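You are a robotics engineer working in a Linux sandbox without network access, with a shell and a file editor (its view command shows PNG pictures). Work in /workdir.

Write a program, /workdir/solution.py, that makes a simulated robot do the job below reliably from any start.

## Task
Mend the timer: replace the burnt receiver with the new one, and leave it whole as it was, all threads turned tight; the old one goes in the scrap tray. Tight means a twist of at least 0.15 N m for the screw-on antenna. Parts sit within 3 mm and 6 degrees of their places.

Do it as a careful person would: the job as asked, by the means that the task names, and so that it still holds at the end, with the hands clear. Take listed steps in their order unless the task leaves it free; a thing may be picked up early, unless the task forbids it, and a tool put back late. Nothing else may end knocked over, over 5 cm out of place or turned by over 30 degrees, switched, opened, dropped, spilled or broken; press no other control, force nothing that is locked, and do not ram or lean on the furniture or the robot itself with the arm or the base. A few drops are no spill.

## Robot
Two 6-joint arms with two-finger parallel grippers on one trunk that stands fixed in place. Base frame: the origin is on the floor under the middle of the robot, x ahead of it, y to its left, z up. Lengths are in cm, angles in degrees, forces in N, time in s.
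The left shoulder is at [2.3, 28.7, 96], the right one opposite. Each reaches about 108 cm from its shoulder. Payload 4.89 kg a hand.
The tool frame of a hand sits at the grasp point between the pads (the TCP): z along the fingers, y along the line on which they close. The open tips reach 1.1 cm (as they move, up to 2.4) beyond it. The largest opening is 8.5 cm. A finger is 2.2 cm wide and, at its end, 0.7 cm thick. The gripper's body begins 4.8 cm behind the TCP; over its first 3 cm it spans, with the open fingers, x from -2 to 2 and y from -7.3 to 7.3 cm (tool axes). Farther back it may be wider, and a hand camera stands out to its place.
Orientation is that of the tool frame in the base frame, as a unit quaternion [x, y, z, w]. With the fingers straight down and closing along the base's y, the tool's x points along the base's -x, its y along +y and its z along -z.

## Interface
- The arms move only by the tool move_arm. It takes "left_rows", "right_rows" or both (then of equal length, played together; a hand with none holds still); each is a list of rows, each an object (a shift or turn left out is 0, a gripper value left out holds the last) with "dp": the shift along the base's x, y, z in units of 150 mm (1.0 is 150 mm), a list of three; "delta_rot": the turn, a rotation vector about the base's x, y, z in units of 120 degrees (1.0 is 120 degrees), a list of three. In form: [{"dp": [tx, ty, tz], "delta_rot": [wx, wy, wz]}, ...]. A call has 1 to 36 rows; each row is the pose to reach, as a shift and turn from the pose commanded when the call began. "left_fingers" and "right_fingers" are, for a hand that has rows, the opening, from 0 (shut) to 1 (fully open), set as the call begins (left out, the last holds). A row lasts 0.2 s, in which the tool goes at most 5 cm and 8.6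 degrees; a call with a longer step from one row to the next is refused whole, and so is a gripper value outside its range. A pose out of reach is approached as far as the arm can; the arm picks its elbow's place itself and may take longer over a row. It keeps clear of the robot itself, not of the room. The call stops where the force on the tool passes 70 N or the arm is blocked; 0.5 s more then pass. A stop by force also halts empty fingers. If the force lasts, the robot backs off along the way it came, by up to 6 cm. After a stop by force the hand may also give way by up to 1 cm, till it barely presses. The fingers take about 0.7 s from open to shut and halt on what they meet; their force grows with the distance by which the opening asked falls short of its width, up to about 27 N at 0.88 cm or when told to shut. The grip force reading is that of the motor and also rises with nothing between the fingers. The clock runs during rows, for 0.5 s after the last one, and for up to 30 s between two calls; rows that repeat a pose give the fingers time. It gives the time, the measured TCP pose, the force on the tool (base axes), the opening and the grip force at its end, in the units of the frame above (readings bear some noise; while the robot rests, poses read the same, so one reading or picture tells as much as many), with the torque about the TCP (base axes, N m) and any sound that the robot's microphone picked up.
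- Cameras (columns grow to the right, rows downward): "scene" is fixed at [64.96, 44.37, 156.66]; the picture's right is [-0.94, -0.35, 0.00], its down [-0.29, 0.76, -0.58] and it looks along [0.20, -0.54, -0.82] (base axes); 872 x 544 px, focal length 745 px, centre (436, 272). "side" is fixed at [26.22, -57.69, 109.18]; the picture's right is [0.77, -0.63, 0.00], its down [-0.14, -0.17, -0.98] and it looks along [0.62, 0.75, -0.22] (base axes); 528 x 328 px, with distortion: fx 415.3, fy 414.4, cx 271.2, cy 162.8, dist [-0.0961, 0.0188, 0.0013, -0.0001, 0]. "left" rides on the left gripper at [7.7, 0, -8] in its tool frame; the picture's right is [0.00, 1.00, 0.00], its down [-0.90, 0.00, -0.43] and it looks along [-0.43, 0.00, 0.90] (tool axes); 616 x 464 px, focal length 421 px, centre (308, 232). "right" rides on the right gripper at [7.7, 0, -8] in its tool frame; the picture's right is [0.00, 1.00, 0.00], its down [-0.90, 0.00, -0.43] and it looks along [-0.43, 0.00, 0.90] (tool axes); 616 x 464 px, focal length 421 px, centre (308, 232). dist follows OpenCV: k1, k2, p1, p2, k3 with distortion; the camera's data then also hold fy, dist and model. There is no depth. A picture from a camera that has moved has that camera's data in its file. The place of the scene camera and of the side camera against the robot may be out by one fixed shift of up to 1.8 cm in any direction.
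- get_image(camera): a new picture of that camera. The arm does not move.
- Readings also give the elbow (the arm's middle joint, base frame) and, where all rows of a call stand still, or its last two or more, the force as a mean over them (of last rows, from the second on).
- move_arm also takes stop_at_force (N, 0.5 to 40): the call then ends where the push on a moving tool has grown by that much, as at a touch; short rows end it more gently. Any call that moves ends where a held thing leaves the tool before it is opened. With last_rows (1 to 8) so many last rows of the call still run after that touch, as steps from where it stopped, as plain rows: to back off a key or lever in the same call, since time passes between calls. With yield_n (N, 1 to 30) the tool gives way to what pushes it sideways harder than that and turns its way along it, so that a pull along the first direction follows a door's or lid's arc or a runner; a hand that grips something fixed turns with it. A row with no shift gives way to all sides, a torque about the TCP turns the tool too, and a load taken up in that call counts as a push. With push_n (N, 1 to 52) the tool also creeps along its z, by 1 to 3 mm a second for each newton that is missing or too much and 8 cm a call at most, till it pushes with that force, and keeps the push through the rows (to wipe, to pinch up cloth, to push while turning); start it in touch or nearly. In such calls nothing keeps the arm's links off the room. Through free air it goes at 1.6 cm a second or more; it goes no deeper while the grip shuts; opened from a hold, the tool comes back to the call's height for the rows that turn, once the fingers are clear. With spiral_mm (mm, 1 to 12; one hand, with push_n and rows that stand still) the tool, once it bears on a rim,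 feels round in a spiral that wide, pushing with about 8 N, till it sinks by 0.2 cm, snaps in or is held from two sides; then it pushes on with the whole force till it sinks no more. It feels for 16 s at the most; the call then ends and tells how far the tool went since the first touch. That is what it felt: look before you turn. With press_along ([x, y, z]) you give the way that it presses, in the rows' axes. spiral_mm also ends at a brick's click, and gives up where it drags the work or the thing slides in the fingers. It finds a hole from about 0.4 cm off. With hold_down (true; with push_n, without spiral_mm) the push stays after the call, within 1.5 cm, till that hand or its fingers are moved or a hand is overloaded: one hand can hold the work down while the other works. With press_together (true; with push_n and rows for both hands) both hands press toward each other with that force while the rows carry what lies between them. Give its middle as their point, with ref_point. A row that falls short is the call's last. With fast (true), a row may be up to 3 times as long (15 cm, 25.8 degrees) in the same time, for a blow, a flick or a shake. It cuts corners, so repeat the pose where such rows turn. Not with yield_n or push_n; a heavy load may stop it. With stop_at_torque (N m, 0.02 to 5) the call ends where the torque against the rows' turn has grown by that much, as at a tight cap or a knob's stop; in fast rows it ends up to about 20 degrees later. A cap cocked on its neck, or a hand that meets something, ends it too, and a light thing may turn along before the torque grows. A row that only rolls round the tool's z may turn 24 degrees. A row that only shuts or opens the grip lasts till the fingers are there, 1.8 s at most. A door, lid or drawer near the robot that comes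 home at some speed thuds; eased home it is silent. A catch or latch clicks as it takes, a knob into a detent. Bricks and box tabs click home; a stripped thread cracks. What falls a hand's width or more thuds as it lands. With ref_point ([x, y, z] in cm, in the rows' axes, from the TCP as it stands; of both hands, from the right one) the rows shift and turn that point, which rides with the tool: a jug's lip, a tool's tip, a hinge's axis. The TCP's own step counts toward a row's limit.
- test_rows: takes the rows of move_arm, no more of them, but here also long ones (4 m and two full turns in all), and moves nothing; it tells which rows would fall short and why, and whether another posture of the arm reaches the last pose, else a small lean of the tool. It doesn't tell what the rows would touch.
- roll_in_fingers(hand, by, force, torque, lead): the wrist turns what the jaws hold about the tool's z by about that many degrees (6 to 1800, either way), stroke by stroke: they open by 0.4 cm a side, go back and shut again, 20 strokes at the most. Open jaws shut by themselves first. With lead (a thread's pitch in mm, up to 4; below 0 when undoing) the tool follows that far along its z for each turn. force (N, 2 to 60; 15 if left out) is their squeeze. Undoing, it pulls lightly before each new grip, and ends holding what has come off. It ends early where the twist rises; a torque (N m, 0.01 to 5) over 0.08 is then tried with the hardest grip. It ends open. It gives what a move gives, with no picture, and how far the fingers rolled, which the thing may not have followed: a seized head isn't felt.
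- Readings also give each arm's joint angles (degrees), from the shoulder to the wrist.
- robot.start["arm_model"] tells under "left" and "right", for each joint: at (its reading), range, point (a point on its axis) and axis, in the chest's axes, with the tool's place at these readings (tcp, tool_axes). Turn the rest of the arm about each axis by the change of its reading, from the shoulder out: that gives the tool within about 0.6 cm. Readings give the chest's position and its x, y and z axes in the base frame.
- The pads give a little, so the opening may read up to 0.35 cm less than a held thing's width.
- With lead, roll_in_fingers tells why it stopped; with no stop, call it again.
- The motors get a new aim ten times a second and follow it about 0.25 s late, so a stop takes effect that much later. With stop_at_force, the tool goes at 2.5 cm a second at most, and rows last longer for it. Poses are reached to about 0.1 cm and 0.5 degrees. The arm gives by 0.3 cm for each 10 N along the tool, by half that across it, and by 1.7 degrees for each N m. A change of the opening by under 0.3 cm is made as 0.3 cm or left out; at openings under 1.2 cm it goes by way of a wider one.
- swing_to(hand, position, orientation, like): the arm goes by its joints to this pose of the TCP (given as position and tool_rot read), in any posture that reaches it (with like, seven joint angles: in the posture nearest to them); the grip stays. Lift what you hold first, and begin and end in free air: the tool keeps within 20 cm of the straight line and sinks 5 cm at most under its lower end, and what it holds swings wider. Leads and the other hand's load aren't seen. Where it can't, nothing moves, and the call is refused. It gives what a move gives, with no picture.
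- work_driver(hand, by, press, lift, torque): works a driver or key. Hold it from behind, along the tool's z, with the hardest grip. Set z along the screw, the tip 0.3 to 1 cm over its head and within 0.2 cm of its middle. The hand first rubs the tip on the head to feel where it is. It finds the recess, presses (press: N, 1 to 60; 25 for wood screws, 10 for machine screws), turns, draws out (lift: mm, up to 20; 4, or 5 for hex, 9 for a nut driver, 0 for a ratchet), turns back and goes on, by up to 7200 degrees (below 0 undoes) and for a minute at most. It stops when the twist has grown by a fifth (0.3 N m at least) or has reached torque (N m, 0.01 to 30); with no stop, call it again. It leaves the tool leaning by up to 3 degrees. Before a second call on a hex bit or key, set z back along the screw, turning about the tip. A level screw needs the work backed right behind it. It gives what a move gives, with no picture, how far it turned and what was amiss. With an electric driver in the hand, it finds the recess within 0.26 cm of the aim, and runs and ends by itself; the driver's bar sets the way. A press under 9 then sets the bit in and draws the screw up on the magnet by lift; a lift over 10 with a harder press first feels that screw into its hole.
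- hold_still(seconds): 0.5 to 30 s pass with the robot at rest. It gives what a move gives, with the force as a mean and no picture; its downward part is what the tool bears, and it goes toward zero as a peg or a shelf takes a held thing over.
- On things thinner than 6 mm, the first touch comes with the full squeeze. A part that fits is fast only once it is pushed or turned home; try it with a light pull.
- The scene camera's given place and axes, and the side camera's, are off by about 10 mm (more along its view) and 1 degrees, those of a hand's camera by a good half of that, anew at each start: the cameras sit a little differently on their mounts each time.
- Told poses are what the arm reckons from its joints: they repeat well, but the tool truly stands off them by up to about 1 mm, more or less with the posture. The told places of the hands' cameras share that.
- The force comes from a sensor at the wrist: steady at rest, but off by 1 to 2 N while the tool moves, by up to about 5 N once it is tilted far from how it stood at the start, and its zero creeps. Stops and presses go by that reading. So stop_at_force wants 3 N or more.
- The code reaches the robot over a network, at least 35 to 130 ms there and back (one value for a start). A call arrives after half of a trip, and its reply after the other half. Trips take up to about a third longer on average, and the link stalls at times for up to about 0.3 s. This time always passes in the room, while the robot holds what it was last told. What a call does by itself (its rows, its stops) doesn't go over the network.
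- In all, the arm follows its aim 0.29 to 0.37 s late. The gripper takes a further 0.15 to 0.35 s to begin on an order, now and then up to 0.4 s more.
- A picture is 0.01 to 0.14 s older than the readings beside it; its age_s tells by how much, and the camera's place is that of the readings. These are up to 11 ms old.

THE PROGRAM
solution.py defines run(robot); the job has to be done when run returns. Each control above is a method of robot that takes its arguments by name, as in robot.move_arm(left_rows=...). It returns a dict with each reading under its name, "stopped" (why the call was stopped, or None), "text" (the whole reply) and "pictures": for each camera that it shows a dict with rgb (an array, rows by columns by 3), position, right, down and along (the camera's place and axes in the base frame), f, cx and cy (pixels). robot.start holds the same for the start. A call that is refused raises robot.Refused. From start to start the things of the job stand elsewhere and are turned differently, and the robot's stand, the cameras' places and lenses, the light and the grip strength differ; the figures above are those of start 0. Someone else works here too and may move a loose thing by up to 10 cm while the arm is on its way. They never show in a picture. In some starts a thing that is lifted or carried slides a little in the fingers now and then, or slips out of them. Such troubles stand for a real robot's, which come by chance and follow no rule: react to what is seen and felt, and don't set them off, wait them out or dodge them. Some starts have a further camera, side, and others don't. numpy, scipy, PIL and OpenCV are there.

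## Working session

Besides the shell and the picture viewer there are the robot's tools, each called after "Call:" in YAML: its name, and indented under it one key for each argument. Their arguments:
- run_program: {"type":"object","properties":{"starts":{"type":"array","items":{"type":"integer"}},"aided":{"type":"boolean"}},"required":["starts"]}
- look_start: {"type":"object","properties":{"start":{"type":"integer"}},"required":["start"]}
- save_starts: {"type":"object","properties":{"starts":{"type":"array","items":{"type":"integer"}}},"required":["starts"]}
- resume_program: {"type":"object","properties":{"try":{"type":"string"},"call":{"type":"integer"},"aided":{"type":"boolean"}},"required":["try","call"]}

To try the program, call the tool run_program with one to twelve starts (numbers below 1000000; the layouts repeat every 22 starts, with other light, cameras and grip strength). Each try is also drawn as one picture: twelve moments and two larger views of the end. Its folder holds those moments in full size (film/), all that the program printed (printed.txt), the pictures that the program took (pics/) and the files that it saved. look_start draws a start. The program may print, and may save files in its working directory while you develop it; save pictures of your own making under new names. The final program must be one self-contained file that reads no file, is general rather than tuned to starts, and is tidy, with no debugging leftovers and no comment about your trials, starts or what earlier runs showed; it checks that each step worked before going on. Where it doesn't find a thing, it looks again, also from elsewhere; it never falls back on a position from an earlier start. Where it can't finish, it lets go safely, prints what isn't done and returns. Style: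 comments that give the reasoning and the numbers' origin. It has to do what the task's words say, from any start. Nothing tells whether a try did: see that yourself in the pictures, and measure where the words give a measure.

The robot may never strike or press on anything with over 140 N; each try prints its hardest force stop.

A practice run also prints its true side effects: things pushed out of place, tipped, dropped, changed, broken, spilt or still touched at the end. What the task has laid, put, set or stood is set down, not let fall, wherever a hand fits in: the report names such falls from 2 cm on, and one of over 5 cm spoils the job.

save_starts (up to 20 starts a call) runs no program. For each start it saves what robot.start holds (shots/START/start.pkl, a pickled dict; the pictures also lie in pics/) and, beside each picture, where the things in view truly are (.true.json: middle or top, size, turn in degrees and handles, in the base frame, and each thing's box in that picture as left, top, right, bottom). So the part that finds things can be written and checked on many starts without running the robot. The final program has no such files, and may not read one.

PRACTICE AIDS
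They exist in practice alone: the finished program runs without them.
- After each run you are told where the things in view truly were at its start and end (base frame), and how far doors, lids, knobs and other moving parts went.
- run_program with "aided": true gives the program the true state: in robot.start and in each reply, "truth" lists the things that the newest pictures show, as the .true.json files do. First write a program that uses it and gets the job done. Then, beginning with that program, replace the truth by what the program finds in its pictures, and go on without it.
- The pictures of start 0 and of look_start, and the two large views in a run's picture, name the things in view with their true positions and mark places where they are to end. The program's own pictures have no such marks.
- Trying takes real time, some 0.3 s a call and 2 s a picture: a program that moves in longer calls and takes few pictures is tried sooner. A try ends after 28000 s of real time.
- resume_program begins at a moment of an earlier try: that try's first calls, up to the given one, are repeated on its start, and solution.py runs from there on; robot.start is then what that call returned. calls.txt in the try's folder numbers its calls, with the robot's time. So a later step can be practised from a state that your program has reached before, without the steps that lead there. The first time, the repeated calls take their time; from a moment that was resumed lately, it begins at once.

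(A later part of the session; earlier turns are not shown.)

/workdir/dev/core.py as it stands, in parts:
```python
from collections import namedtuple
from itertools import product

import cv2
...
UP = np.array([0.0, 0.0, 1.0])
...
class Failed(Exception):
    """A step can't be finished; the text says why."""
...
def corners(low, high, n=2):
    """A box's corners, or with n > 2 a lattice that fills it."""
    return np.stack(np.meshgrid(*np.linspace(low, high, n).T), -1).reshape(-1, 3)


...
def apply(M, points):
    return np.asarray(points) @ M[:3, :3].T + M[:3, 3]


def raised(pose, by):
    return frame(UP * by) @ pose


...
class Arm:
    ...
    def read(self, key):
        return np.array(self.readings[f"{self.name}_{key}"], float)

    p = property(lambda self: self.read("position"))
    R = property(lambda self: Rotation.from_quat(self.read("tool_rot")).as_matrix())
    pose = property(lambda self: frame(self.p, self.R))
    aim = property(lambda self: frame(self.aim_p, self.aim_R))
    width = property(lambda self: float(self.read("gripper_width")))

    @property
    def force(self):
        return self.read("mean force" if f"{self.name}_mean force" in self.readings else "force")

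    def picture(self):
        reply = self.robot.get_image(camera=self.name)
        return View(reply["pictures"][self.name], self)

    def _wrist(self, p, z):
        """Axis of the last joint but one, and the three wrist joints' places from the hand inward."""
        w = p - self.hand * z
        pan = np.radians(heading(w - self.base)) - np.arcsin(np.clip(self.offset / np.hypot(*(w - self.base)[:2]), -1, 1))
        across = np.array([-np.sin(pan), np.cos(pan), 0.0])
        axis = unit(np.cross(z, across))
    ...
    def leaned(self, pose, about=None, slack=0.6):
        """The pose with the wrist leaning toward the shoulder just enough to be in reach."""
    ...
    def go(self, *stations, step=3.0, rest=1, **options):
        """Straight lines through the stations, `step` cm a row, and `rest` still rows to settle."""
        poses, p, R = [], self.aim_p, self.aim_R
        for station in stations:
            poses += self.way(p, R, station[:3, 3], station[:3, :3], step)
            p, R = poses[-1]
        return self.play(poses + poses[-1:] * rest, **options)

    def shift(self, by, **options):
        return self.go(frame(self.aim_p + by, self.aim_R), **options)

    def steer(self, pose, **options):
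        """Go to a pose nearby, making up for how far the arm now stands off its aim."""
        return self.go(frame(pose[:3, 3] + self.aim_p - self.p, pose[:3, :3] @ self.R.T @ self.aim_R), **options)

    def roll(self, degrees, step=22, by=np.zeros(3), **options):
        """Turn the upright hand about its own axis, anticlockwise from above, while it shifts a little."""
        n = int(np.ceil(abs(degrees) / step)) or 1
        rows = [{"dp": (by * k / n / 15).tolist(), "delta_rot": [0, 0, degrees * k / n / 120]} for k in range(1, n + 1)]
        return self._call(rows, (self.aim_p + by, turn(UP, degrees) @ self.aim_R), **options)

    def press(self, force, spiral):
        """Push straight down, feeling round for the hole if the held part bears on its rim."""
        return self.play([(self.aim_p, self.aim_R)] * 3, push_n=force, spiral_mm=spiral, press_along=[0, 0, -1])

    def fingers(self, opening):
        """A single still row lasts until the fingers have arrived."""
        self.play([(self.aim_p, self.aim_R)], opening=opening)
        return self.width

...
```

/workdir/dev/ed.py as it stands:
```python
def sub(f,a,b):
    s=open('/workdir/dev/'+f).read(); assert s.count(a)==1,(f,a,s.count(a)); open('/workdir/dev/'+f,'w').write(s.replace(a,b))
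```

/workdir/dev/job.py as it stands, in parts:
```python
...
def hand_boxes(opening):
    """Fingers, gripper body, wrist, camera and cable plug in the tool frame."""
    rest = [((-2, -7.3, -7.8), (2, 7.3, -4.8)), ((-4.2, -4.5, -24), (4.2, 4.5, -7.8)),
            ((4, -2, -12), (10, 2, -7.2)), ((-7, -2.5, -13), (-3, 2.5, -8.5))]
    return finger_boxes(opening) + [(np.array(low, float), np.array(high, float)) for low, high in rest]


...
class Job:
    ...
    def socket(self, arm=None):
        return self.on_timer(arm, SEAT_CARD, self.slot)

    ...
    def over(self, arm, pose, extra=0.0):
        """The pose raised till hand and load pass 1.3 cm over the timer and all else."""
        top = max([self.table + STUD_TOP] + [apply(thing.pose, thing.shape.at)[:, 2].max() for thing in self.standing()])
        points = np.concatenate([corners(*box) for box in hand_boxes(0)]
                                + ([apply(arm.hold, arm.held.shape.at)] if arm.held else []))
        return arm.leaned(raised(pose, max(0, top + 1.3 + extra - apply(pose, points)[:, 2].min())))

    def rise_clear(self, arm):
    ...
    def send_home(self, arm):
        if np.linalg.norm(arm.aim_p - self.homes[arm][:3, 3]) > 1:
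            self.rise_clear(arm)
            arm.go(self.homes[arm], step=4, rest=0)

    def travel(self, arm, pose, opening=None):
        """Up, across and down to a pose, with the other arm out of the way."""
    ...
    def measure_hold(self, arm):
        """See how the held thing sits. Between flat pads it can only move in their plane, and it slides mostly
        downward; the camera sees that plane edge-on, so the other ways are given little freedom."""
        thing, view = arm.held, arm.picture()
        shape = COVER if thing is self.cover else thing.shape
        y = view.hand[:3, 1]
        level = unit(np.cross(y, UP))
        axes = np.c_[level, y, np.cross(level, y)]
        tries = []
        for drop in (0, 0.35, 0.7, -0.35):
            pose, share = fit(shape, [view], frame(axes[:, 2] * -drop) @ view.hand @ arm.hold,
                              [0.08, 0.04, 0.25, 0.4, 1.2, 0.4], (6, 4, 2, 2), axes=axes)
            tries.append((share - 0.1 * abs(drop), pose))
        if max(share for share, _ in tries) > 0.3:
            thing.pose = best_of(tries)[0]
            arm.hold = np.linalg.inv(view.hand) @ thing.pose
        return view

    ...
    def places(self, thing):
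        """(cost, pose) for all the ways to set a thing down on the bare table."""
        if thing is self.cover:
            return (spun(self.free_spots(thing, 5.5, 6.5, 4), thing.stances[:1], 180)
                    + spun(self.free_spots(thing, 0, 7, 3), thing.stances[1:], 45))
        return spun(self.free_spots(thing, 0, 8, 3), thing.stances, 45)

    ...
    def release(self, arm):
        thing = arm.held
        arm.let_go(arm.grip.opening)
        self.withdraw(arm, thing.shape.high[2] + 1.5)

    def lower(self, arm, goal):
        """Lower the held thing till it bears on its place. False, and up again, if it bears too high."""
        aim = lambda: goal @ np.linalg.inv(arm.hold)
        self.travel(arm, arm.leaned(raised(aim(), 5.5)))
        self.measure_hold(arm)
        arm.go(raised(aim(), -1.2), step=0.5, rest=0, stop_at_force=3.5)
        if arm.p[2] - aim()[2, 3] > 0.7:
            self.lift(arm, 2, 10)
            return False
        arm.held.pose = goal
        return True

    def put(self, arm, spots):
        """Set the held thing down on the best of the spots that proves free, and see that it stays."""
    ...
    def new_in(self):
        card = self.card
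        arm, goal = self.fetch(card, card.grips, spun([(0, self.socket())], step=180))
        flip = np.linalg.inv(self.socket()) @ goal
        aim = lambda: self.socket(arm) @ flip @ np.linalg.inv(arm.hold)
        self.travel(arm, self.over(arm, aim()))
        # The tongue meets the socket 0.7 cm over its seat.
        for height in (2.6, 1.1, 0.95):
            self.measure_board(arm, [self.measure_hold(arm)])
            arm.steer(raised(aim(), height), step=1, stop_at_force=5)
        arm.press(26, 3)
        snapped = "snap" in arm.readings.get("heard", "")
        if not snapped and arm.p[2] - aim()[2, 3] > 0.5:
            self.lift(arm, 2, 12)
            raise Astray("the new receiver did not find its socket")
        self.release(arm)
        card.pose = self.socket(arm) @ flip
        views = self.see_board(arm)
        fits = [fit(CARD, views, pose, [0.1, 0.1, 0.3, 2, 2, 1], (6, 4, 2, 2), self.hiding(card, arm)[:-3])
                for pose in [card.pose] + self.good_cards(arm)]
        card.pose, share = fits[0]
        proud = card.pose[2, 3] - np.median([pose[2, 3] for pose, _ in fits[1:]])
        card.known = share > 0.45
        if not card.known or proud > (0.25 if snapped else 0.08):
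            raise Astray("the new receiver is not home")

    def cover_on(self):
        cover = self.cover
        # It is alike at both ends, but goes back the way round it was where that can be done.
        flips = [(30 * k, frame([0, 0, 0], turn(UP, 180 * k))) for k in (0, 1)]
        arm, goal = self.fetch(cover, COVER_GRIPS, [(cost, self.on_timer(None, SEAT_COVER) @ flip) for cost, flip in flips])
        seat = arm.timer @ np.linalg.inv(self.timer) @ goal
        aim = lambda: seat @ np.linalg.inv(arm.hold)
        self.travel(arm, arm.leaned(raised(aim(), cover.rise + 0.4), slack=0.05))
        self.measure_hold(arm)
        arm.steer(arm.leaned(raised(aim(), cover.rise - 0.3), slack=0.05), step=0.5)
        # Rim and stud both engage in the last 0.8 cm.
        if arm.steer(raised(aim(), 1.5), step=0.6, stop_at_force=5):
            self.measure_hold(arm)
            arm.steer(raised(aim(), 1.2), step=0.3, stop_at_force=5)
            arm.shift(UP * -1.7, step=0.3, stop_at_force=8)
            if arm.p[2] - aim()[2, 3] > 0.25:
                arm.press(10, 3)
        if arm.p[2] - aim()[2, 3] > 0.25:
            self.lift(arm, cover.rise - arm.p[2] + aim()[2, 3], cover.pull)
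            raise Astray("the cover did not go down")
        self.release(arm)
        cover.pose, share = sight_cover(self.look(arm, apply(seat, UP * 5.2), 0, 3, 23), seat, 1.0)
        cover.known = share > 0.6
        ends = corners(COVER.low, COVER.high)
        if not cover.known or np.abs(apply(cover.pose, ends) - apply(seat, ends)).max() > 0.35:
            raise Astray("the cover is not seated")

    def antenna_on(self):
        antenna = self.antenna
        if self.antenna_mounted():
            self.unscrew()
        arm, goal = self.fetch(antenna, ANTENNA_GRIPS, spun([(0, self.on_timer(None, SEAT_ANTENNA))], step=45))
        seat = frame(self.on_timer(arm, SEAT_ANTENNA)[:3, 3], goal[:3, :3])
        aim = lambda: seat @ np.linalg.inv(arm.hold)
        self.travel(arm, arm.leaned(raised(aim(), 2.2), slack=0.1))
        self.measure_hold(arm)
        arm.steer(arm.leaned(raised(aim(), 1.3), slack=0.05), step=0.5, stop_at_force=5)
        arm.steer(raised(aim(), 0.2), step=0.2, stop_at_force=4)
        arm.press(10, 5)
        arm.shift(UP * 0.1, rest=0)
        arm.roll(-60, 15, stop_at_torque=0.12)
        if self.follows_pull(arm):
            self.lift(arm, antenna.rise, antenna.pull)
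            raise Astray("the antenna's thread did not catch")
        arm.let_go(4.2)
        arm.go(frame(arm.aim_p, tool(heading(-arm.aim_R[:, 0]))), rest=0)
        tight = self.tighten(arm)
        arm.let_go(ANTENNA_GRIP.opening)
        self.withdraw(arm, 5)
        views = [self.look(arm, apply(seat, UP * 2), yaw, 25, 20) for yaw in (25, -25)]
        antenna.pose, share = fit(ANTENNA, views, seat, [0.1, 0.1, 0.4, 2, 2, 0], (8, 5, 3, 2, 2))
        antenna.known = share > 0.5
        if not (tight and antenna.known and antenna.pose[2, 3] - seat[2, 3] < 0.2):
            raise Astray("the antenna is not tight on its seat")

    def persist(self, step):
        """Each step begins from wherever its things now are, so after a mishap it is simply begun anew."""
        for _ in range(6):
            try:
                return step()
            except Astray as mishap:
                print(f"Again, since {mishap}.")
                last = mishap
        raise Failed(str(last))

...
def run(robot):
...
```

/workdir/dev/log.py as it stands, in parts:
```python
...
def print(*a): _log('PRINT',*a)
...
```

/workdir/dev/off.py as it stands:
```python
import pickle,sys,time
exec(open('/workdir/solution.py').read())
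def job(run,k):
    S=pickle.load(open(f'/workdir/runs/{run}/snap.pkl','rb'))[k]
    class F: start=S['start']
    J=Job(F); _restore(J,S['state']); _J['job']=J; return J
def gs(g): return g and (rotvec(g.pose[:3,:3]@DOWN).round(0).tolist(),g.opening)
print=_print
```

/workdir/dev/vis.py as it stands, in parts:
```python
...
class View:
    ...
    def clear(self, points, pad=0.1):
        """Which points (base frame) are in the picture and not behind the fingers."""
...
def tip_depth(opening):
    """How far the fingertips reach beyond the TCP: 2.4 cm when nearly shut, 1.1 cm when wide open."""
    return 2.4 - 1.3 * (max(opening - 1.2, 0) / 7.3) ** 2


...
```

```bash
cd /workdir/dev; cat log.py; cat lg.sh; cat resume.py; cat h_drop.py; cat build.sh; cat th.py; cat ts.py; cat ed.py
```

```text
# ---- dev only
import pickle as _pk, traceback as _tb, time as _tm, base64 as _b64, zlib as _zl
np.set_printoptions(precision=2, suppress=True, linewidth=200)
_L=[]; _REC=[]; _TR={'truth':[]}; _J={}; _TAG=['']; _N=[0]; _SNAP=[]
_RESUME=globals().get('_RESUME'); _HOOK=globals().get('_HOOK')
def _log(*a):
    _L.append(' '.join(str(x) for x in a))
_HALF={'timer cover':2.6,'receiver':1.9,'burnt receiver':1.9,'screw-on antenna':2.05,'card holder':.75,'scrap tray':1.2}
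_NAME={'antenna':'screw-on antenna','cover':'timer cover','burnt receiver':'burnt receiver','new receiver':'receiver','holder':'card holder','scrap tray':'scrap tray'}
def _err(thing):
    if thing is None or thing.pose is None: return ''
    n=_NAME[thing.name]; c=apply(thing.pose,UP*_HALF[n]); ts=[t for t in _TR['truth'] if t['name']==n and 'centre' in t]
    s=f"{thing.name} at {c} yaw {heading(thing.pose[:3,0]):.1f} tilt {np.degrees(np.arccos(np.clip(thing.pose[2,2],-1,1))):.1f}"
    if not ts: return s
    t=min(ts,key=lambda t:np.linalg.norm(c-t['centre']))
    return s+f" ERR {c-t['centre']} dyaw {wrap(heading(thing.pose[:3,0])-t['yaw']-90,90):.1f} truetilt {t['tilt']}"
_oc=Arm._call
def _call(A,rows,end,**o):
    try: return _oc(A,rows,end,**o)
    finally:
        _N[0]+=1; r=A.readings; oo={k[-12:]:(round(v,2) if not isinstance(v,list) else '') for k,v in o.items()}
        _log(f"    {A.name[0]} #{_N[0]} t{r['time']} n{len(rows)} {oo or ''} p{A.p} e{A.p-end[0]} F{A.force.round(1)} Mz{A.read('moment')[2]} w{A.width}",(r['stopped'] or '')[:110],r.get('heard','') or '')
Arm._call=_call
def _picture(A):
    r=A.robot.get_image(camera=A.name); v=View(r['pictures'][A.name],A); _TR['truth']=r.get('truth',[]); _N[0]+=1
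    p=dict(r['pictures'][A.name]); p['rgb']=cv2.imencode('.png',p['rgb'])[1]; J=_J['job']
    _REC.append(dict(tag=_TAG[0],hand=A.name,cam=A.name,pic=p,p=A.p,R=A.R,w=A.width,truth=_TR['truth'],time=A.readings['time'],mount=A.mount,timer=A.timer,
        held=A.held and A.held.name,hold=A.hold,poses={t.name:(t.pose,t.known) for t in J.things},slot=J.slot))
    _log(f"   pic {len(_REC)-1}"); return v
Arm.picture=_picture
_SH=[]
_of=fit
def fit(*a,**k):
    r=_of(*a,**k); _SH.append(r[1]); return r
def _state(J):
    return dict(timer=J.timer,slot=J.slot,map=J.map and {k:(v.astype(np.float16) if k=='clear' else v) for k,v in J.map.__dict__.items()},able=[a.name for a in J.able],things={t.name:(t.pose,t.known) for t in J.things},
        arms={a.name:dict(mount=a.mount,timer=a.timer,held=a.held and a.held.name,hold=a.hold,grip=a.grip and tuple(a.grip),held_width=a.held_width,aim_p=a.aim_p,aim_R=a.aim_R) for a in J.arms})
def _restore(J,S):
    J.timer,J.slot=S['timer'],S['slot']; J.map=TableMap.__new__(TableMap); J.map.__dict__.update(S['map']); J.map.clear=J.map.clear.astype(float); J.able=[a for a in J.arms if a.name in S['able']]
    for t in J.things: t.pose,t.known=S['things'][t.name]
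    for a in J.arms:
        a.__dict__.update(S['arms'][a.name]); a.held=next((t for t in J.things if t.name==a.held),None); a.grip=a.grip and a.held and min(a.held.grips,key=lambda g:np.abs(g.pose-a.grip[0]).sum())
_STEPS='find_timer antenna_off cover_off spot_burnt burnt_out new_in cover_on antenna_on'.split()
def _wrap(name,after=None,top=False):
    f=getattr(Job,name,None)
    if f is None: return
    def g(J,*a,**k):
        _J['job']=J; n=len(_SH); t0=_tm.process_time()
        if name in _STEPS:
            if _RESUME and not _SNAP and _STEPS.index(name)<_STEPS.index(_RESUME['step']): return
            _SNAP.append(dict(step=name,call=_N[0],state=_state(J),start=_J['start']))
        if top: _TAG[0]=name; _log('STEP',name,[x.name for x in a if hasattr(x,'name')],f'snap {len(_SNAP)-1} call {_N[0]}')
        try: r=f(J,*a,**k)
        except (Astray,Failed) as e:
            if not hasattr(e,'told'): e.told=1; _log('  !!',name,type(e).__name__,e,'share %.2f'%max(_SH[n:],default=0))
            raise
        if after and (x:=after(J,r,*a)) is not None: _log('  ',name,x,'share %.2f'%max(_SH[n:],default=0),'%.1fs'%(_tm.process_time()-t0))
        return r
    setattr(Job,name,g)
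def _timer(T): return f"{T[:3,3]} {heading(T[:3,0]):.2f}" if T is not None else None
_DONE={'new_in':'card','cover_on':'cover','antenna_on':'antenna'}
for _n in _STEPS+['find','leave']: _wrap(_n,(lambda J,r,*a:_err(a[0])) if _n=='find' else (lambda J,r,*a,_n=_n:'RESULT '+_err(getattr(J,_DONE[_n]))) if _n in _DONE else None,top=True)
_wrap('survey',lambda J,r,A,*a:f"{A.name} {len(r)} timer {_timer(A.timer)} mount {(np.linalg.inv(A.told_mount)@A.mount)[:3,3]}")
_wrap('track',lambda J,r,A,t,*a:_err(t))
_wrap('measure_hold',lambda J,r,A,*a:f"hold {apply(A.hold,A.held.shape.middle)} "+_err(A.held))
_wrap('measure_board',lambda J,r,A,*a:_timer(A.timer))
_wrap('take',lambda J,r,A,t,g:f"{A.name} hold {apply(A.hold,A.held.shape.middle)} grip {rotvec(g.pose[:3,:3]@DOWN).round(0)} {g.opening}")
_wrap('inspect',lambda J,r,t,spot:f"{t.name} spot {spot} -> share {r[0]:.2f} at {apply(r[1],t.shape.middle)} z {r[1][:3,2]}")
_wrap('put',lambda J,r,*a:'done')
_wrap('sweep',lambda J,r,t:f"{r} to {t.middle}")
_wrap('rests',lambda J,r,*a:f"{sum(np.isfinite(c) for c,_ in r)} of {len(r)}")
_init=Job.__init__
def _jinit(J,robot):
    class F: start=_RESUME['start'] if _RESUME else robot.start
    _J['start']={k:({n:{**p,'rgb':None} for n,p in v.items()} if k=='pictures' else v) for k,v in F.start.items() if k!='truth'}
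    _init(J,F); J.robot=robot
    for a in J.arms: a.robot=robot
    if _RESUME: _restore(J,_RESUME['state']); J.arms[0].readings.update(robot.hold_still(seconds=.5)); _N[0]=_RESUME['call']+1
Job.__init__=_jinit
_run=run
_print=print
def print(*a): _log('PRINT',*a)
def run(robot):
    if _HOOK: _HOOK()
    try: _run(robot)
    except SystemExit: pass
    except Exception as e:
        _log(_tb.format_exc()); _print('EXC',repr(e)[:200])
    finally:
        open('log.txt','w').write('\n'.join(_L)); _pk.dump(_REC,open('rec.pkl','wb')); _pk.dump(_SNAP,open('snap.pkl','wb'))
        _print([l.strip()[3:80] for l in _L if '!!' in l][:8],[l[6:60] for l in _L if l.startswith('PRINT')][-1:])
#!/bin/bash
# lg.sh RUN FROMPATTERN LINES [all]
awk -v p="$2" '$0~p{f=1} f' /workdir/runs/$1/log.txt | grep -v 'rests\|STEP find\|measure_board\|PRINT\|^   find' | awk -v a="$4" 'a!="" || !/^    [lr] / || /stopped/ || /fingers.: 0.0/' | cut -c1-175 | tr '\n' '|' | sed 's/|   pic \([0-9]*\)/ [\1]/g' | tr '|' '\n' | head -$3
# usage: resume.py RUN SNAP [extra files] -> dev solution.py that goes on from that snapshot; prints the call number
import sys,pickle,base64,zlib,subprocess
S=pickle.load(open(f'/workdir/runs/{sys.argv[1]}/snap.pkl','rb'))[int(sys.argv[2])]
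open('/tmp/_res.py','w').write(f"\nimport pickle,base64,zlib\n_RESUME=pickle.loads(zlib.decompress(base64.b64decode({base64.b64encode(zlib.compress(pickle.dumps(S)))!r})))\n")
subprocess.run(['/workdir/dev/build.sh','/tmp/_res.py']+sys.argv[3:]); print(S['step'],'call',S['call'])

def _HOOK():
    rng=np.random.default_rng(int(abs(_tm.time()*1000))%100000)
    left=dict(_DROPS); S=dict(n=None)
    ROWS={'antenna_off':(5,12),'cover_off':(13,22),'burnt_out':(5,11),'new_in':(6,19),'cover_on':(12,22),'antenna_on':(6,18)}
    op=Arm.play
    def play(A,poses,opening=None,**o):
        t=A.held; step=_SNAP[-1]['step'] if _SNAP else ''
        if not t: S['n']=None
        if t and left.get(step,0)>0 and 'push_n' not in o:
            if S['n'] is None: S['n']=int(rng.integers(*ROWS[step])) if rng.random()<left[step] else 10**6
            if S['n']>10**5: left[step]=0
            if S['n']<len(poses):
                k=S['n']; S['n']=None; left[step]-=1
                if k: op(A,poses[:k],**o)
                A.held=None; t.pose=A.pose@A.hold; t.known=False
                op(A,(poses[k:k+4]+poses[-1:]*2)[:4],opening=A.width+.7)
                _log('INJECT',t.name,'from',apply(np.linalg.inv(_J['job'].timer),t.middle).round(1))
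                raise Astray(f'INJ {t.name}')
            S['n']-=len(poses)
        return op(A,poses,opening,**o)
    Arm.play=play
    if globals().get('_END'):
        def end(J): raise SystemExit
        setattr(Job,_END,end)
#!/bin/bash
cd /workdir/dev
if [ "$1" = final ]; then cat head.py core.py vis.py parts.py job.py > ../solution.py; else cat head.py core.py vis.py parts.py job.py $@ log.py > ../solution.py; fi
python3 -c "import ast;ast.parse(open('/workdir/solution.py').read())" && wc -l ../solution.py
exec(open('/workdir/dev/tl.py').read().split("if __name__")[0])
import re
def holds(pat):
    for d in sorted(glob.glob('/workdir/runs/'+pat)):
        run=os.path.basename(d); A=None; k=None
        for l in open(d+'/log.txt'):
            m=re.match(r'\s+pic (\d+)',l)
            if m: k=int(m.group(1))
            if 'measure_hold' in l and '!!' not in l:
                A=A or load(run); yield run,k,A[k]
if __name__=='__main__':
  D=np.arange(-.35,2.9,.35); agg={}
  for run,k,r in holds(sys.argv[1]):
    J,A,(v,)=setup(run,[r]); t=next(t for t in J.things if t.name==r['held']); shape=COVER if t is J.cover else t.shape
    y=v.hand[:3,1]; level=unit(np.cross(y,UP)); axes=np.c_[level,y,np.cross(level,y)]
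    P0=v.hand@r['hold']; c=apply(P0,UP*_HALF[_NAME[t.name]]); ts=[x for x in v.truth if x['name']==_NAME[t.name] and 'centre' in x]
    if not ts: continue
    tr=min(ts,key=lambda x:np.linalg.norm(c-x['centre'])); true=c[2]-tr['centre'][2]
    F=[fit(shape,[v],frame(axes[:,2]*-d)@P0,[.08,.04,.25,.4,1.2,.4],(6,4,2,2),axes=axes) for d in D]
    err=np.array([apply(P,UP*_HALF[_NAME[t.name]])[2]-tr['centre'][2] for P,_ in F]); sh=np.array([s for _,s in F])
    good=sh[np.abs(err)<.35].max(initial=0); bad=sh[np.abs(err)>.45].max(initial=0)
    agg.setdefault(t.name,[]).append((good,bad))
    if abs(true)>.3 or good<bad+.12: print(run,k,t.name,'true drop %.2f'%true,'good %.2f bad %.2f'%(good,bad),sh)
  for n,a in agg.items(): a=np.array(a); print(n,len(a),'good',np.percentile(a[:,0],[0,10,50]),'bad',np.percentile(a[:,1],[50,90,100]))
import sys,glob,os,pickle,numpy as np
np.set_printoptions(precision=2,suppress=True)
from scipy.spatial.transform import Rotation
NAME={'antenna':'screw-on antenna','cover':'timer cover','burnt receiver':'burnt receiver','new receiver':'receiver'}
HALF={'timer cover':2.6,'receiver':1.9,'burnt receiver':1.9,'screw-on antenna':2.05}
for pat in sys.argv[1:]:
  n=0
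  for d in sorted(glob.glob('/workdir/runs/'+pat)):
    try: R=pickle.load(open(d+'/rec.pkl','rb'))
    except Exception: continue
    n+=1; out=[]; prev=None
    for k,r in enumerate(R):
        if not r.get('held'):
            prev=r; base=None; continue
        name=NAME[r['held']]; c=r['p']+r['R']@(r['hold']@[0,0,HALF[name],1])[:3]
        f=lambda r,c: min((t for t in r['truth'] if t['name']==name and 'centre' in t),key=lambda t:np.linalg.norm(c-t['centre']),default=None)
        t=f(r,c)
        if t is None: continue
        now=r['R'].T@(t['centre']-r['p'])
        if base is None: base=r['R'].T@(c-r['p']); tilt0=0
        if np.linalg.norm(now-base)>.33: out.append(f"{r['held'][:5]}#{k} {now-base} tilt {t['tilt']}"); base=now
    if out: print(os.path.basename(d),' | '.join(out))
  print(pat,n)
def sub(f,a,b):
    s=open('/workdir/dev/'+f).read(); assert s.count(a)==1,(f,a,s.count(a)); open('/workdir/dev/'+f,'w').write(s.replace(a,b))
```

```bash
cd /workdir/dev; ./lg.sh 025_start65 "STEP cover_off" 170 all | cut -c1-190; cat tl.py | head -30
```

```text
STEP cover_off [] snap 2 call 80
    l #81 t159.3 n2  p[87.51 22.02 85.04] e[ 0.03  0.02 -0.01] F[-0.4 -0.4 -0.2] Mz0.0 w4.59  
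    l #82 t163.2 n16 {'left_fingers': 0.94} p[87.57  6.29 85.99] e[ 0.07  0.09 -0.05] F[0.2 0.7 0.4] Mz-0.01 w8.0   [13]
   track cover at [87.54  5.02 78.01] yaw 0.0 tilt 0.0 ERR [0.04 0.02 0.01] dyaw 0.0 truetilt 0 share 1.00 0.0s
    l #84 t166.9 n10 {'top_at_force': 5} p[87.54  5.   79.55] e[ 0.07  0.07 -0.01] F[0.  0.8 0.7] Mz-0.01 w8.0   [14]
   track cover at [87.52  5.03 78.05] yaw -0.0 tilt 0.0 ERR [0.02 0.03 0.05] dyaw -0.0 truetilt 0 share 1.00 0.0s
    l #86 t169.3 n1 {'left_fingers': 0.0} p[87.54  5.01 79.57] e[0.07 0.08 0.01] F[-0.2  0.9  0.7] Mz0.01 w5.61  
   take left hold [-0.29  0.    1.49] grip [-8.  8. 90.] 8.0 share 0.00 0.0s
    l #87 t172.8 n14 {'top_at_force': 15} p[87.53  4.96 86.32] e[ 0.06  0.03 -0.04] F[-0.1  1.  -0.7] Mz0.0 w5.61  
    l #88 t175.6 n10  p[75.54  0.06 83.55] e[ 0.06  0.01 -0.01] F[ 0.   0.2 -0.4] Mz0.01 w5.61   [15]
   measure_hold hold [-0.28  0.    1.58] cover at [75.54  0.06 81.94] yaw -0.7 tilt 0.9 ERR [ 0.04  0.06 -0.06] dyaw 0.3 truetilt 0 share 0.91 0.1s
    l #90 t178.3 n14 {'top_at_force': 3.5} p[75.53  0.07 79.99] e[0.05 0.02 3.04] F[-0.3  0.2  1.8] Mz-0.03 w5.61 stopped in row 10 (left hand): the force on the tool changed 
    l #91 t179.9 n4 {'top_at_force': 10} p[75.49  0.07 81.98] e[-0.04  0.   -0.01] F[-0.5  0.5 -0.3] Mz0.01 w5.61  
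    l #92 t181.3 n8  p[75.44 -4.46 86.9 ] e[-0.02  1.49  3.25] F[-0.2  0.4  0.4] Mz0.01 w0.0 stopped in row 5 (left hand): the held thing left the tool; the commanded pose is 
  !! put Astray the cover slipped out share 0.91
STEP cover_off [] snap 3 call 92
    l #93 t185.7 n18  p[51.99 33.62 98.37] e[-0.03  0.01 -0.03] F[0.1 0.3 0.5] Mz0.0 w0.0  
    r #94 t188.6 n11 {'ight_fingers': 1.0} p[75.85 -4.38 98.  ] e[ 0.02  0.04 -0.02] F[-0.2 -0.2 -0.7] Mz0.0 w8.53   [16]
    r #96 t191.5 n10  p[ 51.97 -33.62 101.2 ] e[-0.03 -0.03 -0.12] F[ 0.5  0.4 -0.3] Mz0.01 w8.53  
    l #97 t194.7 n12 {'left_fingers': 1.0} p[72.64 -3.51 93.26] e[-0.03 -0.03 -0.09] F[-0.8  0.1  0.8] Mz-0.02 w8.53   [17]
    l #99 t197.4 n9 {'left_fingers': 1.0} p[78.03  1.39 94.01] e[ 0.03  0.05 -0.01] F[-0.1  0.9  0.9] Mz0.04 w8.53   [18]
    l #101 t200.1 n9 {'left_fingers': 1.0} p[71.95  4.71 93.36] e[-0.    0.02  0.01] F[-0.3  0.   0.3] Mz0.01 w8.53   [19]
   inspect cover spot [75.74  0.91 75.44] -> share 0.98 at [75.35  0.29 76.64] z [-0. -0.  1.] share 0.99 18.8s
    l #103 t220.8 n6 {'left_fingers': 0.94} p[75.28  0.23 85.02] e[-0.07 -0.05 -0.02] F[-0.4  0.5  0.4] Mz0.0 w8.03   [20]
   track cover at [75.31  0.27 76.61] yaw 5.1 tilt 0.1 ERR [ 0.01 -0.03  0.01] dyaw 0.1 truetilt 0 share 1.00 0.0s
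    l #105 t224.7 n10 {'top_at_force': 5} p[75.35  0.29 78.14] e[-0.02 -0.02  0.  ] F[-0.5  0.7  0.7] Mz0.01 w8.03   [21]
   track cover at [75.31  0.25 76.62] yaw 5.1 tilt 0.1 ERR [ 0.01 -0.05  0.02] dyaw 0.1 truetilt 0 share 1.00 0.0s
    l #107 t227.1 n1 {'left_fingers': 0.0} p[75.36  0.3  78.17] e[-0.01 -0.01  0.03] F[-0.6  0.8  2.1] Mz0.03 w5.61  
   take left hold [-0.04  0.    1.55] grip [  0.   0. -90.] 8.0 share 0.00 0.0s
    l #108 t230.6 n14 {'top_at_force': 15} p[75.38  0.33 84.95] e[0.01 0.02 0.01] F[-0.3  0.2 -0.7] Mz0.0 w5.61  
    l #109 t231.8 n2  p[75.46  0.13 83.54] e[-0.02  0.   -0.05] F[-0.1  0.7  0.1] Mz0.0 w5.61   [22]
   measure_hold hold [-0.04  0.    1.55] cover at [75.46  0.08 81.99] yaw -0.2 tilt 0.2 ERR [ 0.06 -0.02  1.99] dyaw -0.2 truetilt 2 share 0.17 0.1s
    l #111 t234.4 n14 {'top_at_force': 3.5} p[75.49  0.11 80.21] e[ 0.01 -0.02  3.32] F[-0.8  0.1  0.6] Mz0.01 w5.61 stopped in row 9 (left hand): the force on the tool change
    l #112 t236.0 n4 {'top_at_force': 10} p[75.5   0.12 82.21] e[0.01 0.01 0.  ] F[-0.3 -0.3 -1.1] Mz-0.01 w5.61  
    l #113 t238.3 n8  p[75.44 -5.93 83.62] e[-0.02 -0.06  0.03] F[-0.4  0.9  0.3] Mz0.0 w5.61   [23]
   measure_hold hold [-0.04  0.    1.55] cover at [75.45 -5.99 82.07] yaw -0.1 tilt 0.4 ERR [ 0.05 -0.09  1.97] dyaw -0.1 truetilt 1 share 0.17 0.1s
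    l #115 t241.0 n14 {'top_at_force': 3.5} p[75.43 -5.87 80.2 ] e[-0.03  0.    3.31] F[-0.1  0.3  0.9] Mz0.01 w5.61 stopped in row 9 (left hand): the force on the tool change
    l #116 t242.5 n4 {'top_at_force': 10} p[75.42 -5.86 82.2 ] e[-0.01  0.01  0.  ] F[-0.6 -0.4 -0.9] Mz0.0 w5.61  
    l #117 t244.9 n8  p[ 75.41 -11.91  83.57] e[-0.03 -0.04 -0.02] F[0.1 0.1 0.2] Mz0.03 w5.61   [24]
   measure_hold hold [-0.04  0.    1.55] cover at [ 75.41 -11.96  82.02] yaw -0.1 tilt 0.2 ERR [ 0.01 -0.06  2.42] dyaw -0.1 truetilt 1 share 0.20 0.1s
    l #119 t247.4 n14 {'top_at_force': 3.5} p[ 75.42 -11.89  80.63] e[-0.02 -0.02  3.74] F[0.7 0.1 0.6] Mz0.02 w5.61 stopped in row 8 (left hand): the force on the tool change
    l #120 t248.9 n4 {'top_at_force': 10} p[ 75.43 -11.88  82.63] e[0.01 0.01 0.  ] F[ 0.1  0.9 -0.5] Mz-0.01 w5.61  
  !! put Failed there is no free place for the cover share 0.20
STEP leave [] snap 3 call 120
    l #121 t251.7 n10  p[75.54  0.2  83.59] e[0.06 0.07 0.  ] F[-0.4 -0.6  0.6] Mz0.01 w5.61   [25]
   measure_hold hold [-0.04  0.    1.55] cover at [75.54  0.15 82.04] yaw -0.1 tilt 0.2 ERR [ 0.04 -0.05  2.44] dyaw -0.1 truetilt 1 share 0.20 0.1s
    l #123 t254.2 n14 {'top_at_force': 3.5} p[75.55  0.18 80.65] e[0.07 0.05 3.76] F[ 0.2 -0.5  0.5] Mz0.04 w5.61 stopped in row 8 (left hand): the force on the tool changed b
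    l #124 t255.7 n4 {'top_at_force': 10} p[75.55  0.18 82.66] e[0.   0.   0.01] F[-0.9  0.2 -0.8] Mz0.0 w5.61  
    l #125 t258.1 n8  p[75.4  -5.93 83.58] e[-0.06 -0.06 -0.01] F[-0.3  0.5 -0.4] Mz0.02 w5.61   [26]
   measure_hold hold [-0.04  0.    1.55] cover at [75.4  -5.98 82.03] yaw -0.1 tilt 0.2 ERR [-0.   -0.08  2.43] dyaw -0.1 truetilt 1 share 0.20 0.1s
    l #127 t260.6 n14 {'top_at_force': 3.5} p[75.41 -5.92 80.64] e[-0.05 -0.05  3.75] F[-0.7  0.3  1. ] Mz0.03 w5.61 stopped in row 8 (left hand): the force on the tool change
    l #128 t262.1 n4 {'top_at_force': 10} p[75.47 -5.89 82.61] e[ 0.06  0.03 -0.03] F[-0.7  0.7 -0.6] Mz0.0 w5.61  
  !! put Failed there is no free place for the cover share 0.20
# offline: locate + plan for each DROP case.  usage: tl.py PATTERN [name]
exec(open('/workdir/dev/off.py').read())
import glob,os
sys.path.insert(0,'/workdir/dev'); from data import *
def cases(pat):
    for d in sorted(glob.glob('/workdir/runs/'+pat)):
        run=os.path.basename(d); A=None
        for l in open(d+'/log.txt'):
            if l.startswith('DROP'):
                A=A or load(run); k=int(l.split()[-1]); name=l[5:l.index(' from')]
                if len(A[k:k+3])==3: yield run,k,name,A[k:k+3]
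def setup(run,R):
    J=job(run,1); r=R[0]; J.slot=r['slot']; V=[]
    for t in J.things: t.pose,t.known=r['poses'][t.name]
    for r in R:
        A=next(a for a in J.arms if a.name==r['hand']); A.timer=r['timer']; v=View(r['pic'],A); v.hand,v.width=frame(r['p'],r['R']),r['w']; v.truth=r['truth']; V.append(v)
    return J,A,V
def goals_of(J,t):
    if t is J.antenna: return ANTENNA_GRIPS,spun([(0,J.on_timer(None,SEAT_ANTENNA))],step=45)
    if t is J.cover: return COVER_GRIPS,spun([(0,J.on_timer(None,SEAT_COVER))],step=180)
    if t is J.card: return t.grips,spun([(0,J.socket())],step=180)
    return t.grips,spun([(0,raised(J.tray.pose,.4))],[np.eye(4)]+t.stances)
def chain(J,t):
    out=[]; grips,goals=goals_of(J,t); t0=time.time()
    for _ in range(4):
        usable,places=grips,goals
        for _ in range(4):
            arm,grip,place=J.plan(t,usable,places)
            if arm: break
            usable,places=t.grips,J.rests(t,usable,places)
```

```bash
cd /workdir/dev; cp job.py job_v4.py; cp parts.py parts_v4.py; cp vis.py vis_v4.py; cp core.py core_v4.py
python3 ts.py '0[12]*' 2>&1 | tail -40; python3 th.py '016_start12' | cut -c1-200
```

```text
016_start1 cover#15 [0.02 0.01 0.46] tilt 1
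016_start12 burnt#22 [0.47 0.   1.08] tilt 0
016_start8 cover#36 [-0.08  0.07  0.44] tilt 0
018_start13 cover#70 [-0.09 -0.04  0.45] tilt 0
018_start20 anten#18 [ 0.28 -0.06 -0.41] tilt 1
024_start24 new r#46 [ 0.14 -0.06  0.37] tilt 95
024_start28 new r#59 [ 0.36 -0.06  0.06] tilt 4
025_start57 cover#15 [-0.15  0.    1.47] tilt 0
025_start58 cover#33 [-0.03 -0.    0.6 ] tilt 0
025_start65 cover#22 [ 0.03 -0.05  1.99] tilt 2 | cover#24 [0.03 0.05 0.43] tilt 1
0[12]* 78
016_start12 23 burnt receiver true drop 1.17 good 0.61 bad 0.50 [0.29 0.31 0.41 0.5  0.61 0.51 0.44 0.38 0.35 0.33]
antenna 2 good [0.67 0.67 0.68] bad [0.06 0.07 0.07]
cover 3 good [1. 1. 1.] bad [0.1  0.12 0.12]
burnt receiver 1 good [0.61 0.61 0.61] bad [0.5 0.5 0.5]
new receiver 3 good [0.81 0.83 0.9 ] bad [0.59 0.62 0.63]
```

```bash
cd /workdir/dev; python3 - <<'EOF'
from ed import sub
sub('job.py','''        points = np.concatenate([corners(*box) for box in hand_boxes(0)]
                                + ([apply(arm.hold, arm.held.shape.at)] if arm.held else []))
        return arm.leaned(raised(pose, max(0, top + 1.3 + extra - apply(pose, points)[:, 2].min())))
''','''        lowest = apply(pose, np.concatenate([corners(*box) for box in hand_boxes(0)]))[:, 2].min()
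        if arm.held:
            lowest = min(lowest, apply(pose @ arm.hold, arm.held.shape.at)[:, 2].min() - arm.purchase)
        return arm.leaned(raised(pose, max(0, top + 1.3 + extra - lowest)))
''')
sub('job.py','''"""The pose raised till hand and load pass 1.3 cm over the timer and all else."""''',
 '''"""The pose raised till the hand and its load, even if that slides, pass 1.3 cm over the timer and all else."""''')
sub('core.py','''    def picture(self):''','''    @property
    def purchase(self):
        """How far the held thing could slide before it leaves the pads, which are 3.75 cm long."""
        return np.clip(tip_depth(self.held_width) - apply(self.hold, self.held.shape.at)[:, 2].min(), 0.5, 3.0)

    def picture(self):''')
sub('job.py','''        for drop in (0, 0.35, 0.7, -0.35):''','''        for drop in np.arange(-1.05, arm.purchase, 0.35):''')
sub('job.py','''share - 0.1 * abs(drop)''','''share - 0.04 * abs(drop)''')
sub('job.py','''    def lower(self, arm, goal):
        """Lower the held thing till it bears on its place. False, and up again, if it bears too high."""
        aim = lambda: goal @ np.linalg.inv(arm.hold)
        self.travel(arm, arm.leaned(raised(aim(), 5.5)))
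        self.measure_hold(arm)
        arm.go(raised(aim(), -1.2), step=0.5, rest=0, stop_at_force=3.5)
        if arm.p[2] - aim()[2, 3] > 0.7:
''','''    def short_of(self, arm, goal, by):
        """Whether the held thing stands more than `by` cm over its goal, and has not just slid in the fingers."""
        gap = lambda: (arm.held.pose - goal)[2, 3]
        if gap() > by:
            self.measure_hold(arm)
        return gap() > by

    def lower(self, arm, goal):
        """Lower the held thing till it bears on its place. False, and up again, if it bears too high."""
        aim = lambda: goal @ np.linalg.inv(arm.hold)
        self.travel(arm, arm.leaned(raised(aim(), 5.5)))
        self.measure_hold(arm)
        arm.go(raised(aim(), -1.2), step=0.5, rest=0, stop_at_force=3.5)
        if self.short_of(arm, goal, 0.7):
''')
sub('job.py','''        if not snapped and arm.p[2] - aim()[2, 3] > 0.5:''','''        if not snapped and self.short_of(arm, self.socket(arm), 0.5):''')
sub('job.py','''        self.travel(arm, arm.leaned(raised(aim(), cover.rise + 0.4), slack=0.05))
        self.measure_hold(arm)
        arm.steer(arm.leaned(raised(aim(), cover.rise - 0.3), slack=0.05), step=0.5)
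''','''        self.travel(arm, self.over(arm, aim()))
        self.measure_hold(arm)
        arm.steer(arm.leaned(raised(aim(), cover.rise - 0.3), slack=0.05), step=0.6, stop_at_force=5)
''')
sub('job.py','''            if arm.p[2] - aim()[2, 3] > 0.25:
                arm.press(10, 3)
        if arm.p[2] - aim()[2, 3] > 0.25:
''','''            if self.short_of(arm, seat, 0.25):
                arm.press(10, 3)
        if self.short_of(arm, seat, 0.25):
''')
sub('job.py','''        self.travel(arm, arm.leaned(raised(aim(), 2.2), slack=0.1))
        self.measure_hold(arm)
        arm.steer(arm.leaned(raised(aim(), 1.3), slack=0.05), step=0.5, stop_at_force=5)
''','''        self.travel(arm, self.over(arm, aim()))
        for height in (2.2, 1.3):
            self.measure_hold(arm)
            arm.steer(arm.leaned(raised(aim(), height), slack=0.05), step=0.5, stop_at_force=5)
''')
sub('job.py','''        arm.shift(UP * 0.1, rest=0)
        arm.roll(-60''','''        arm.roll(-60''')
s=open('job.py').read()
i=s.index('    def persist(self, step):'); j=s.index('def run(robot):')
s=s[:i]+'''    def empty(self, arm):
        if arm.held:
            self.put(arm, self.places(arm.held))

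    def persist(self, step):
        """Each step begins from wherever its things now are, so after a mishap it is simply begun anew.
        What has failed twice may be due to the grip, so from then on that is taken anew as well."""
        for attempt in range(8):
            try:
                for arm in self.arms if attempt > 1 else []:
                    self.empty(arm)
                return step()
            except Astray as mishap:
                print(f"Again, since {mishap}.")
                last = mishap
        raise Failed(str(last))

    def leave(self):
        """Put down what is still in hand, at worst on whatever lies below it, and take the hands clear."""
        for arm in self.arms:
            with suppress(Astray, Failed, self.robot.Refused):
                self.empty(arm)
            with suppress(Astray):
                if arm.held:
                    arm.shift(UP * (self.table - arm.p[2]), step=0.5, rest=0, stop_at_force=3.5)
                    self.release(arm)
            self.send_home(arm)


'''+s[j:]
open('job.py','w').write(s)
sub('core.py','from collections import namedtuple\n','from collections import namedtuple\nfrom contextlib import suppress\n')
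EOF
grep -n "follows_pull" -A9 job.py | sed -n 1,12p; awk '/STEP antenna_on/{f=1} f' ../runs/025_start54/log.txt | head -30 | cut -c1-200
```

```text
608:    def follows_pull(self, arm):
609-        """Pull by 0.3 cm, about 8 N if the thread holds. If it does, the pull is taken back."""
610-        before = arm.p[2]
611-        arm.shift(UP * 0.3)
612-        if arm.p[2] - before > 0.18:
613-            return True
614-        arm.shift(UP * -0.3, rest=0)
615-        return False
616-
617-    def unscrew(self):
--
632:            if self.follows_pull(arm):
STEP antenna_on [] snap 7 call 160
    l #161 t293.9 n12  p[51.95 33.65 97.4 ] e[-0.06  0.06  0.  ] F[ 0.6 -0.2  0. ] Mz0.0 w8.52  
    r #162 t296.5 n9 {'ight_fingers': 0.54} p[ 70.51 -17.05  85.06] e[-0.04  0.06 -0.05] F[-0.1  0.1  0.3] Mz-0.01 w4.61  
   pic 40
   track antenna at [ 70.54 -17.14  76.07] yaw 0.1 tilt 0.0 ERR [ 0.04 -0.14  0.07] dyaw 20.1 truetilt 0 share 0.81 0.0s
    r #164 t298.1 n3  p[ 70.52 -17.07  82.26] e[-0.02  0.07 -0.06] F[-0.6  0.4  0.4] Mz0.0 w4.61  
   pic 41
   track antenna at [ 70.59 -17.13  76.07] yaw 0.0 tilt 0.0 ERR [ 0.09 -0.13  0.07] dyaw 20.0 truetilt 0 share 0.74 0.0s
    r #166 t301.5 n8 {'top_at_force': 5} p[ 70.54 -17.17  76.71] e[-0.07  0.03 -0.07] F[0.1 0.4 0.8] Mz0.01 w4.61  
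   pic 42
   track antenna at [ 70.57 -17.17  76.07] yaw 0.1 tilt 0.0 ERR [ 0.07 -0.17  0.07] dyaw 20.1 truetilt 0 share 0.73 0.0s
    r #168 t303.3 n1 {'ight_fingers': 0.0} p[ 70.55 -17.17  76.74] e[-0.06  0.03 -0.04] F[0.2 0.4 0.7] Mz-0.01 w2.76  
   take right hold [-0.02  0.    0.66] grip [0. 0. 0.] 4.6 share 0.00 0.0s
    r #169 t304.7 n3 {'top_at_force': 8} p[ 70.5  -17.14  77.94] e[-0.11  0.06 -0.04] F[0.1 0.1 0. ] Mz-0.01 w2.76  
    r #170 t308.1 n13  p[82.41  0.02 85.47] e[-0.06  0.15 -0.06] F[0.1 0.1 0.1] Mz-0.01 w2.76  
   pic 43
   measure_hold hold [-0.03 -0.    0.65] antenna at [82.44  0.02 84.81] yaw 0.0 tilt 0.1 ERR [ 0.04 -0.08  0.01] dyaw 20.0 truetilt 0 share 0.64 0.1s
    r #172 t309.7 n3 {'top_at_force': 5} p[82.47 -0.18 84.6 ] e[-0.05  0.09 -0.08] F[-0.1  0.4  0.3] Mz0.0 w2.76  
    r #173 t311.7 n7 {'top_at_force': 4} p[82.52 -0.11 83.75] e[0.01 0.1  0.15] F[0.5 0.5 1.3] Mz0.01 w2.76 stopped in row 7 (right hand): the force on the tool changed by as much as was asked; the co
    r #174 t315.9 n3 {'push_n': 10, 'spiral_mm': 5, 'press_along': ''} p[82.51 -0.11 83.75] e[-0.01  0.    0.  ] F[-1.1  0.1  7.9] Mz-0.03 w2.76 stopped in row 3 (right hand): it sank and bears again,
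    r #175 t316.9 n1  p[82.51 -0.11 83.75] e[ 0.   0.  -0.1] F[ 0.6  0.5 -1.8] Mz-0.03 w2.76  
    r #176 t318.4 n4 {'op_at_torque': 0.12} p[82.51 -0.1  83.74] e[ 0.    0.01 -0.11] F[-0.1  0.4 -2.3] Mz0.03 w2.76  
    r #177 t319.6 n2  p[82.51 -0.1  83.74] e[ 0.    0.01 -0.41] F[ -0.2   0.4 -10.1] Mz-0.01 w2.76  
    r #178 t320.6 n1  p[82.51 -0.09 83.74] e[ 0.    0.02 -0.11] F[-1.4 -0.1 -4.1] Mz-0.01 w2.76  
    r #179 t322.5 n1 {'ight_fingers': 0.49} p[82.51 -0.09 83.74] e[ 0.    0.02 -0.11] F[-0.1  0.3  0.3] Mz0.0 w4.2  
    r #180 t323.5 n1  p[82.5  -0.1  83.84] e[-0.01  0.01 -0.01] F[-0.2  0.3  0.5] Mz-0.01 w4.2  
    r #181 t324.5 n1 {'ight_fingers': 0.49} p[82.5  -0.1  83.83] e[-0.01  0.01 -0.02] F[-0.   0.3  0.3] Mz0.0 w4.2  
    r #182 t327.5 n11  p[82.5  -0.13 83.35] e[ 0.01 -0.    0.04] F[0.  0.2 0. ] Mz0.0 w4.2  
    r #183 t329.7 n1 {'ight_fingers': 0.0} p[82.5  -0.13 83.36] e[ 0.01 -0.    0.05] F[0.  0.1 0.4] Mz0.0 w2.76  
    r #184 t334.5 n20 {'op_at_torque': 0.12} p[82.51 -0.13 83.3 ] e[ 0.02 -0.    0.07] F[0.1 0.3 2.6] Mz0.02 w2.76  
```

```bash
cd /workdir/dev; python3 resume.py 025_start65 2; sed -n 78,84p ../runs/025_start65/calls.txt | cut -c1-150
```

```text
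1803 ../solution.py
cover_off call 80
78 156.1 s move_arm
79 157.9 s move_arm
80 158.0 s get_image
81 159.3 s move_arm
82 163.2 s move_arm
83 163.3 s get_image
84 166.9 s move_arm
```

Call:
resume_program:
  try: "025_start65"
  call: 80
  aided: true

```text
start 65: the program ran to its end; ended at 480 s after 163 calls; force stops 0; side effects: none; picture: runs/026_start65/film.png
truly, at the start (base frame, cm): timer cover middle [87.5, 5.0, 78.0], turned -90.0 degrees; receiver middle [77.6, 16.1, 76.7], turned -85.0 degrees; screw-on antenna middle [87.5, 5.0, 82.6], turned -90.0 degrees; scrap tray top [87.0, -14.0, 74.4], turned -90.0 degrees; card holder middle [77.6, 16.1, 74.7], turned -85.0 degrees; knurled nut middle [77.0, 47.7, 74.6], turned -90.0 degrees; knurled nut middle [77.0, 53.3, 74.6], turned -90.0 degrees; contact board middle [85.5, 50.5, 74.8], turned -96.0 degrees; lap timer leaflet middle [103.5, 11.8, 87.3], turned -91.0 degrees
truly, at the end (base frame, cm): timer cover middle [87.5, 4.9, 78.0], turned -90.0 degrees; receiver middle [87.5, 2.4, 78.1], turned -90.0 degrees; screw-on antenna middle [87.5, 5.0, 82.6], turned -13.0 degrees; burnt receiver middle [87.6, -13.1, 74.8], turned -118.0 degrees; scrap tray top [87.0, -14.0, 74.4], turned -90.0 degrees; knurled nut middle [77.0, 47.7, 74.6], turned -90.0 degrees; card holder middle [77.6, 16.1, 74.7], turned -85.0 degrees; knurled nut middle [77.0, 53.3, 74.6], turned -90.0 degrees; contact board middle [85.5, 50.5, 74.8], turned -96.0 degrees
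['put Astray the cover slipped out share 0.00'] ['The timer is mended.']
```

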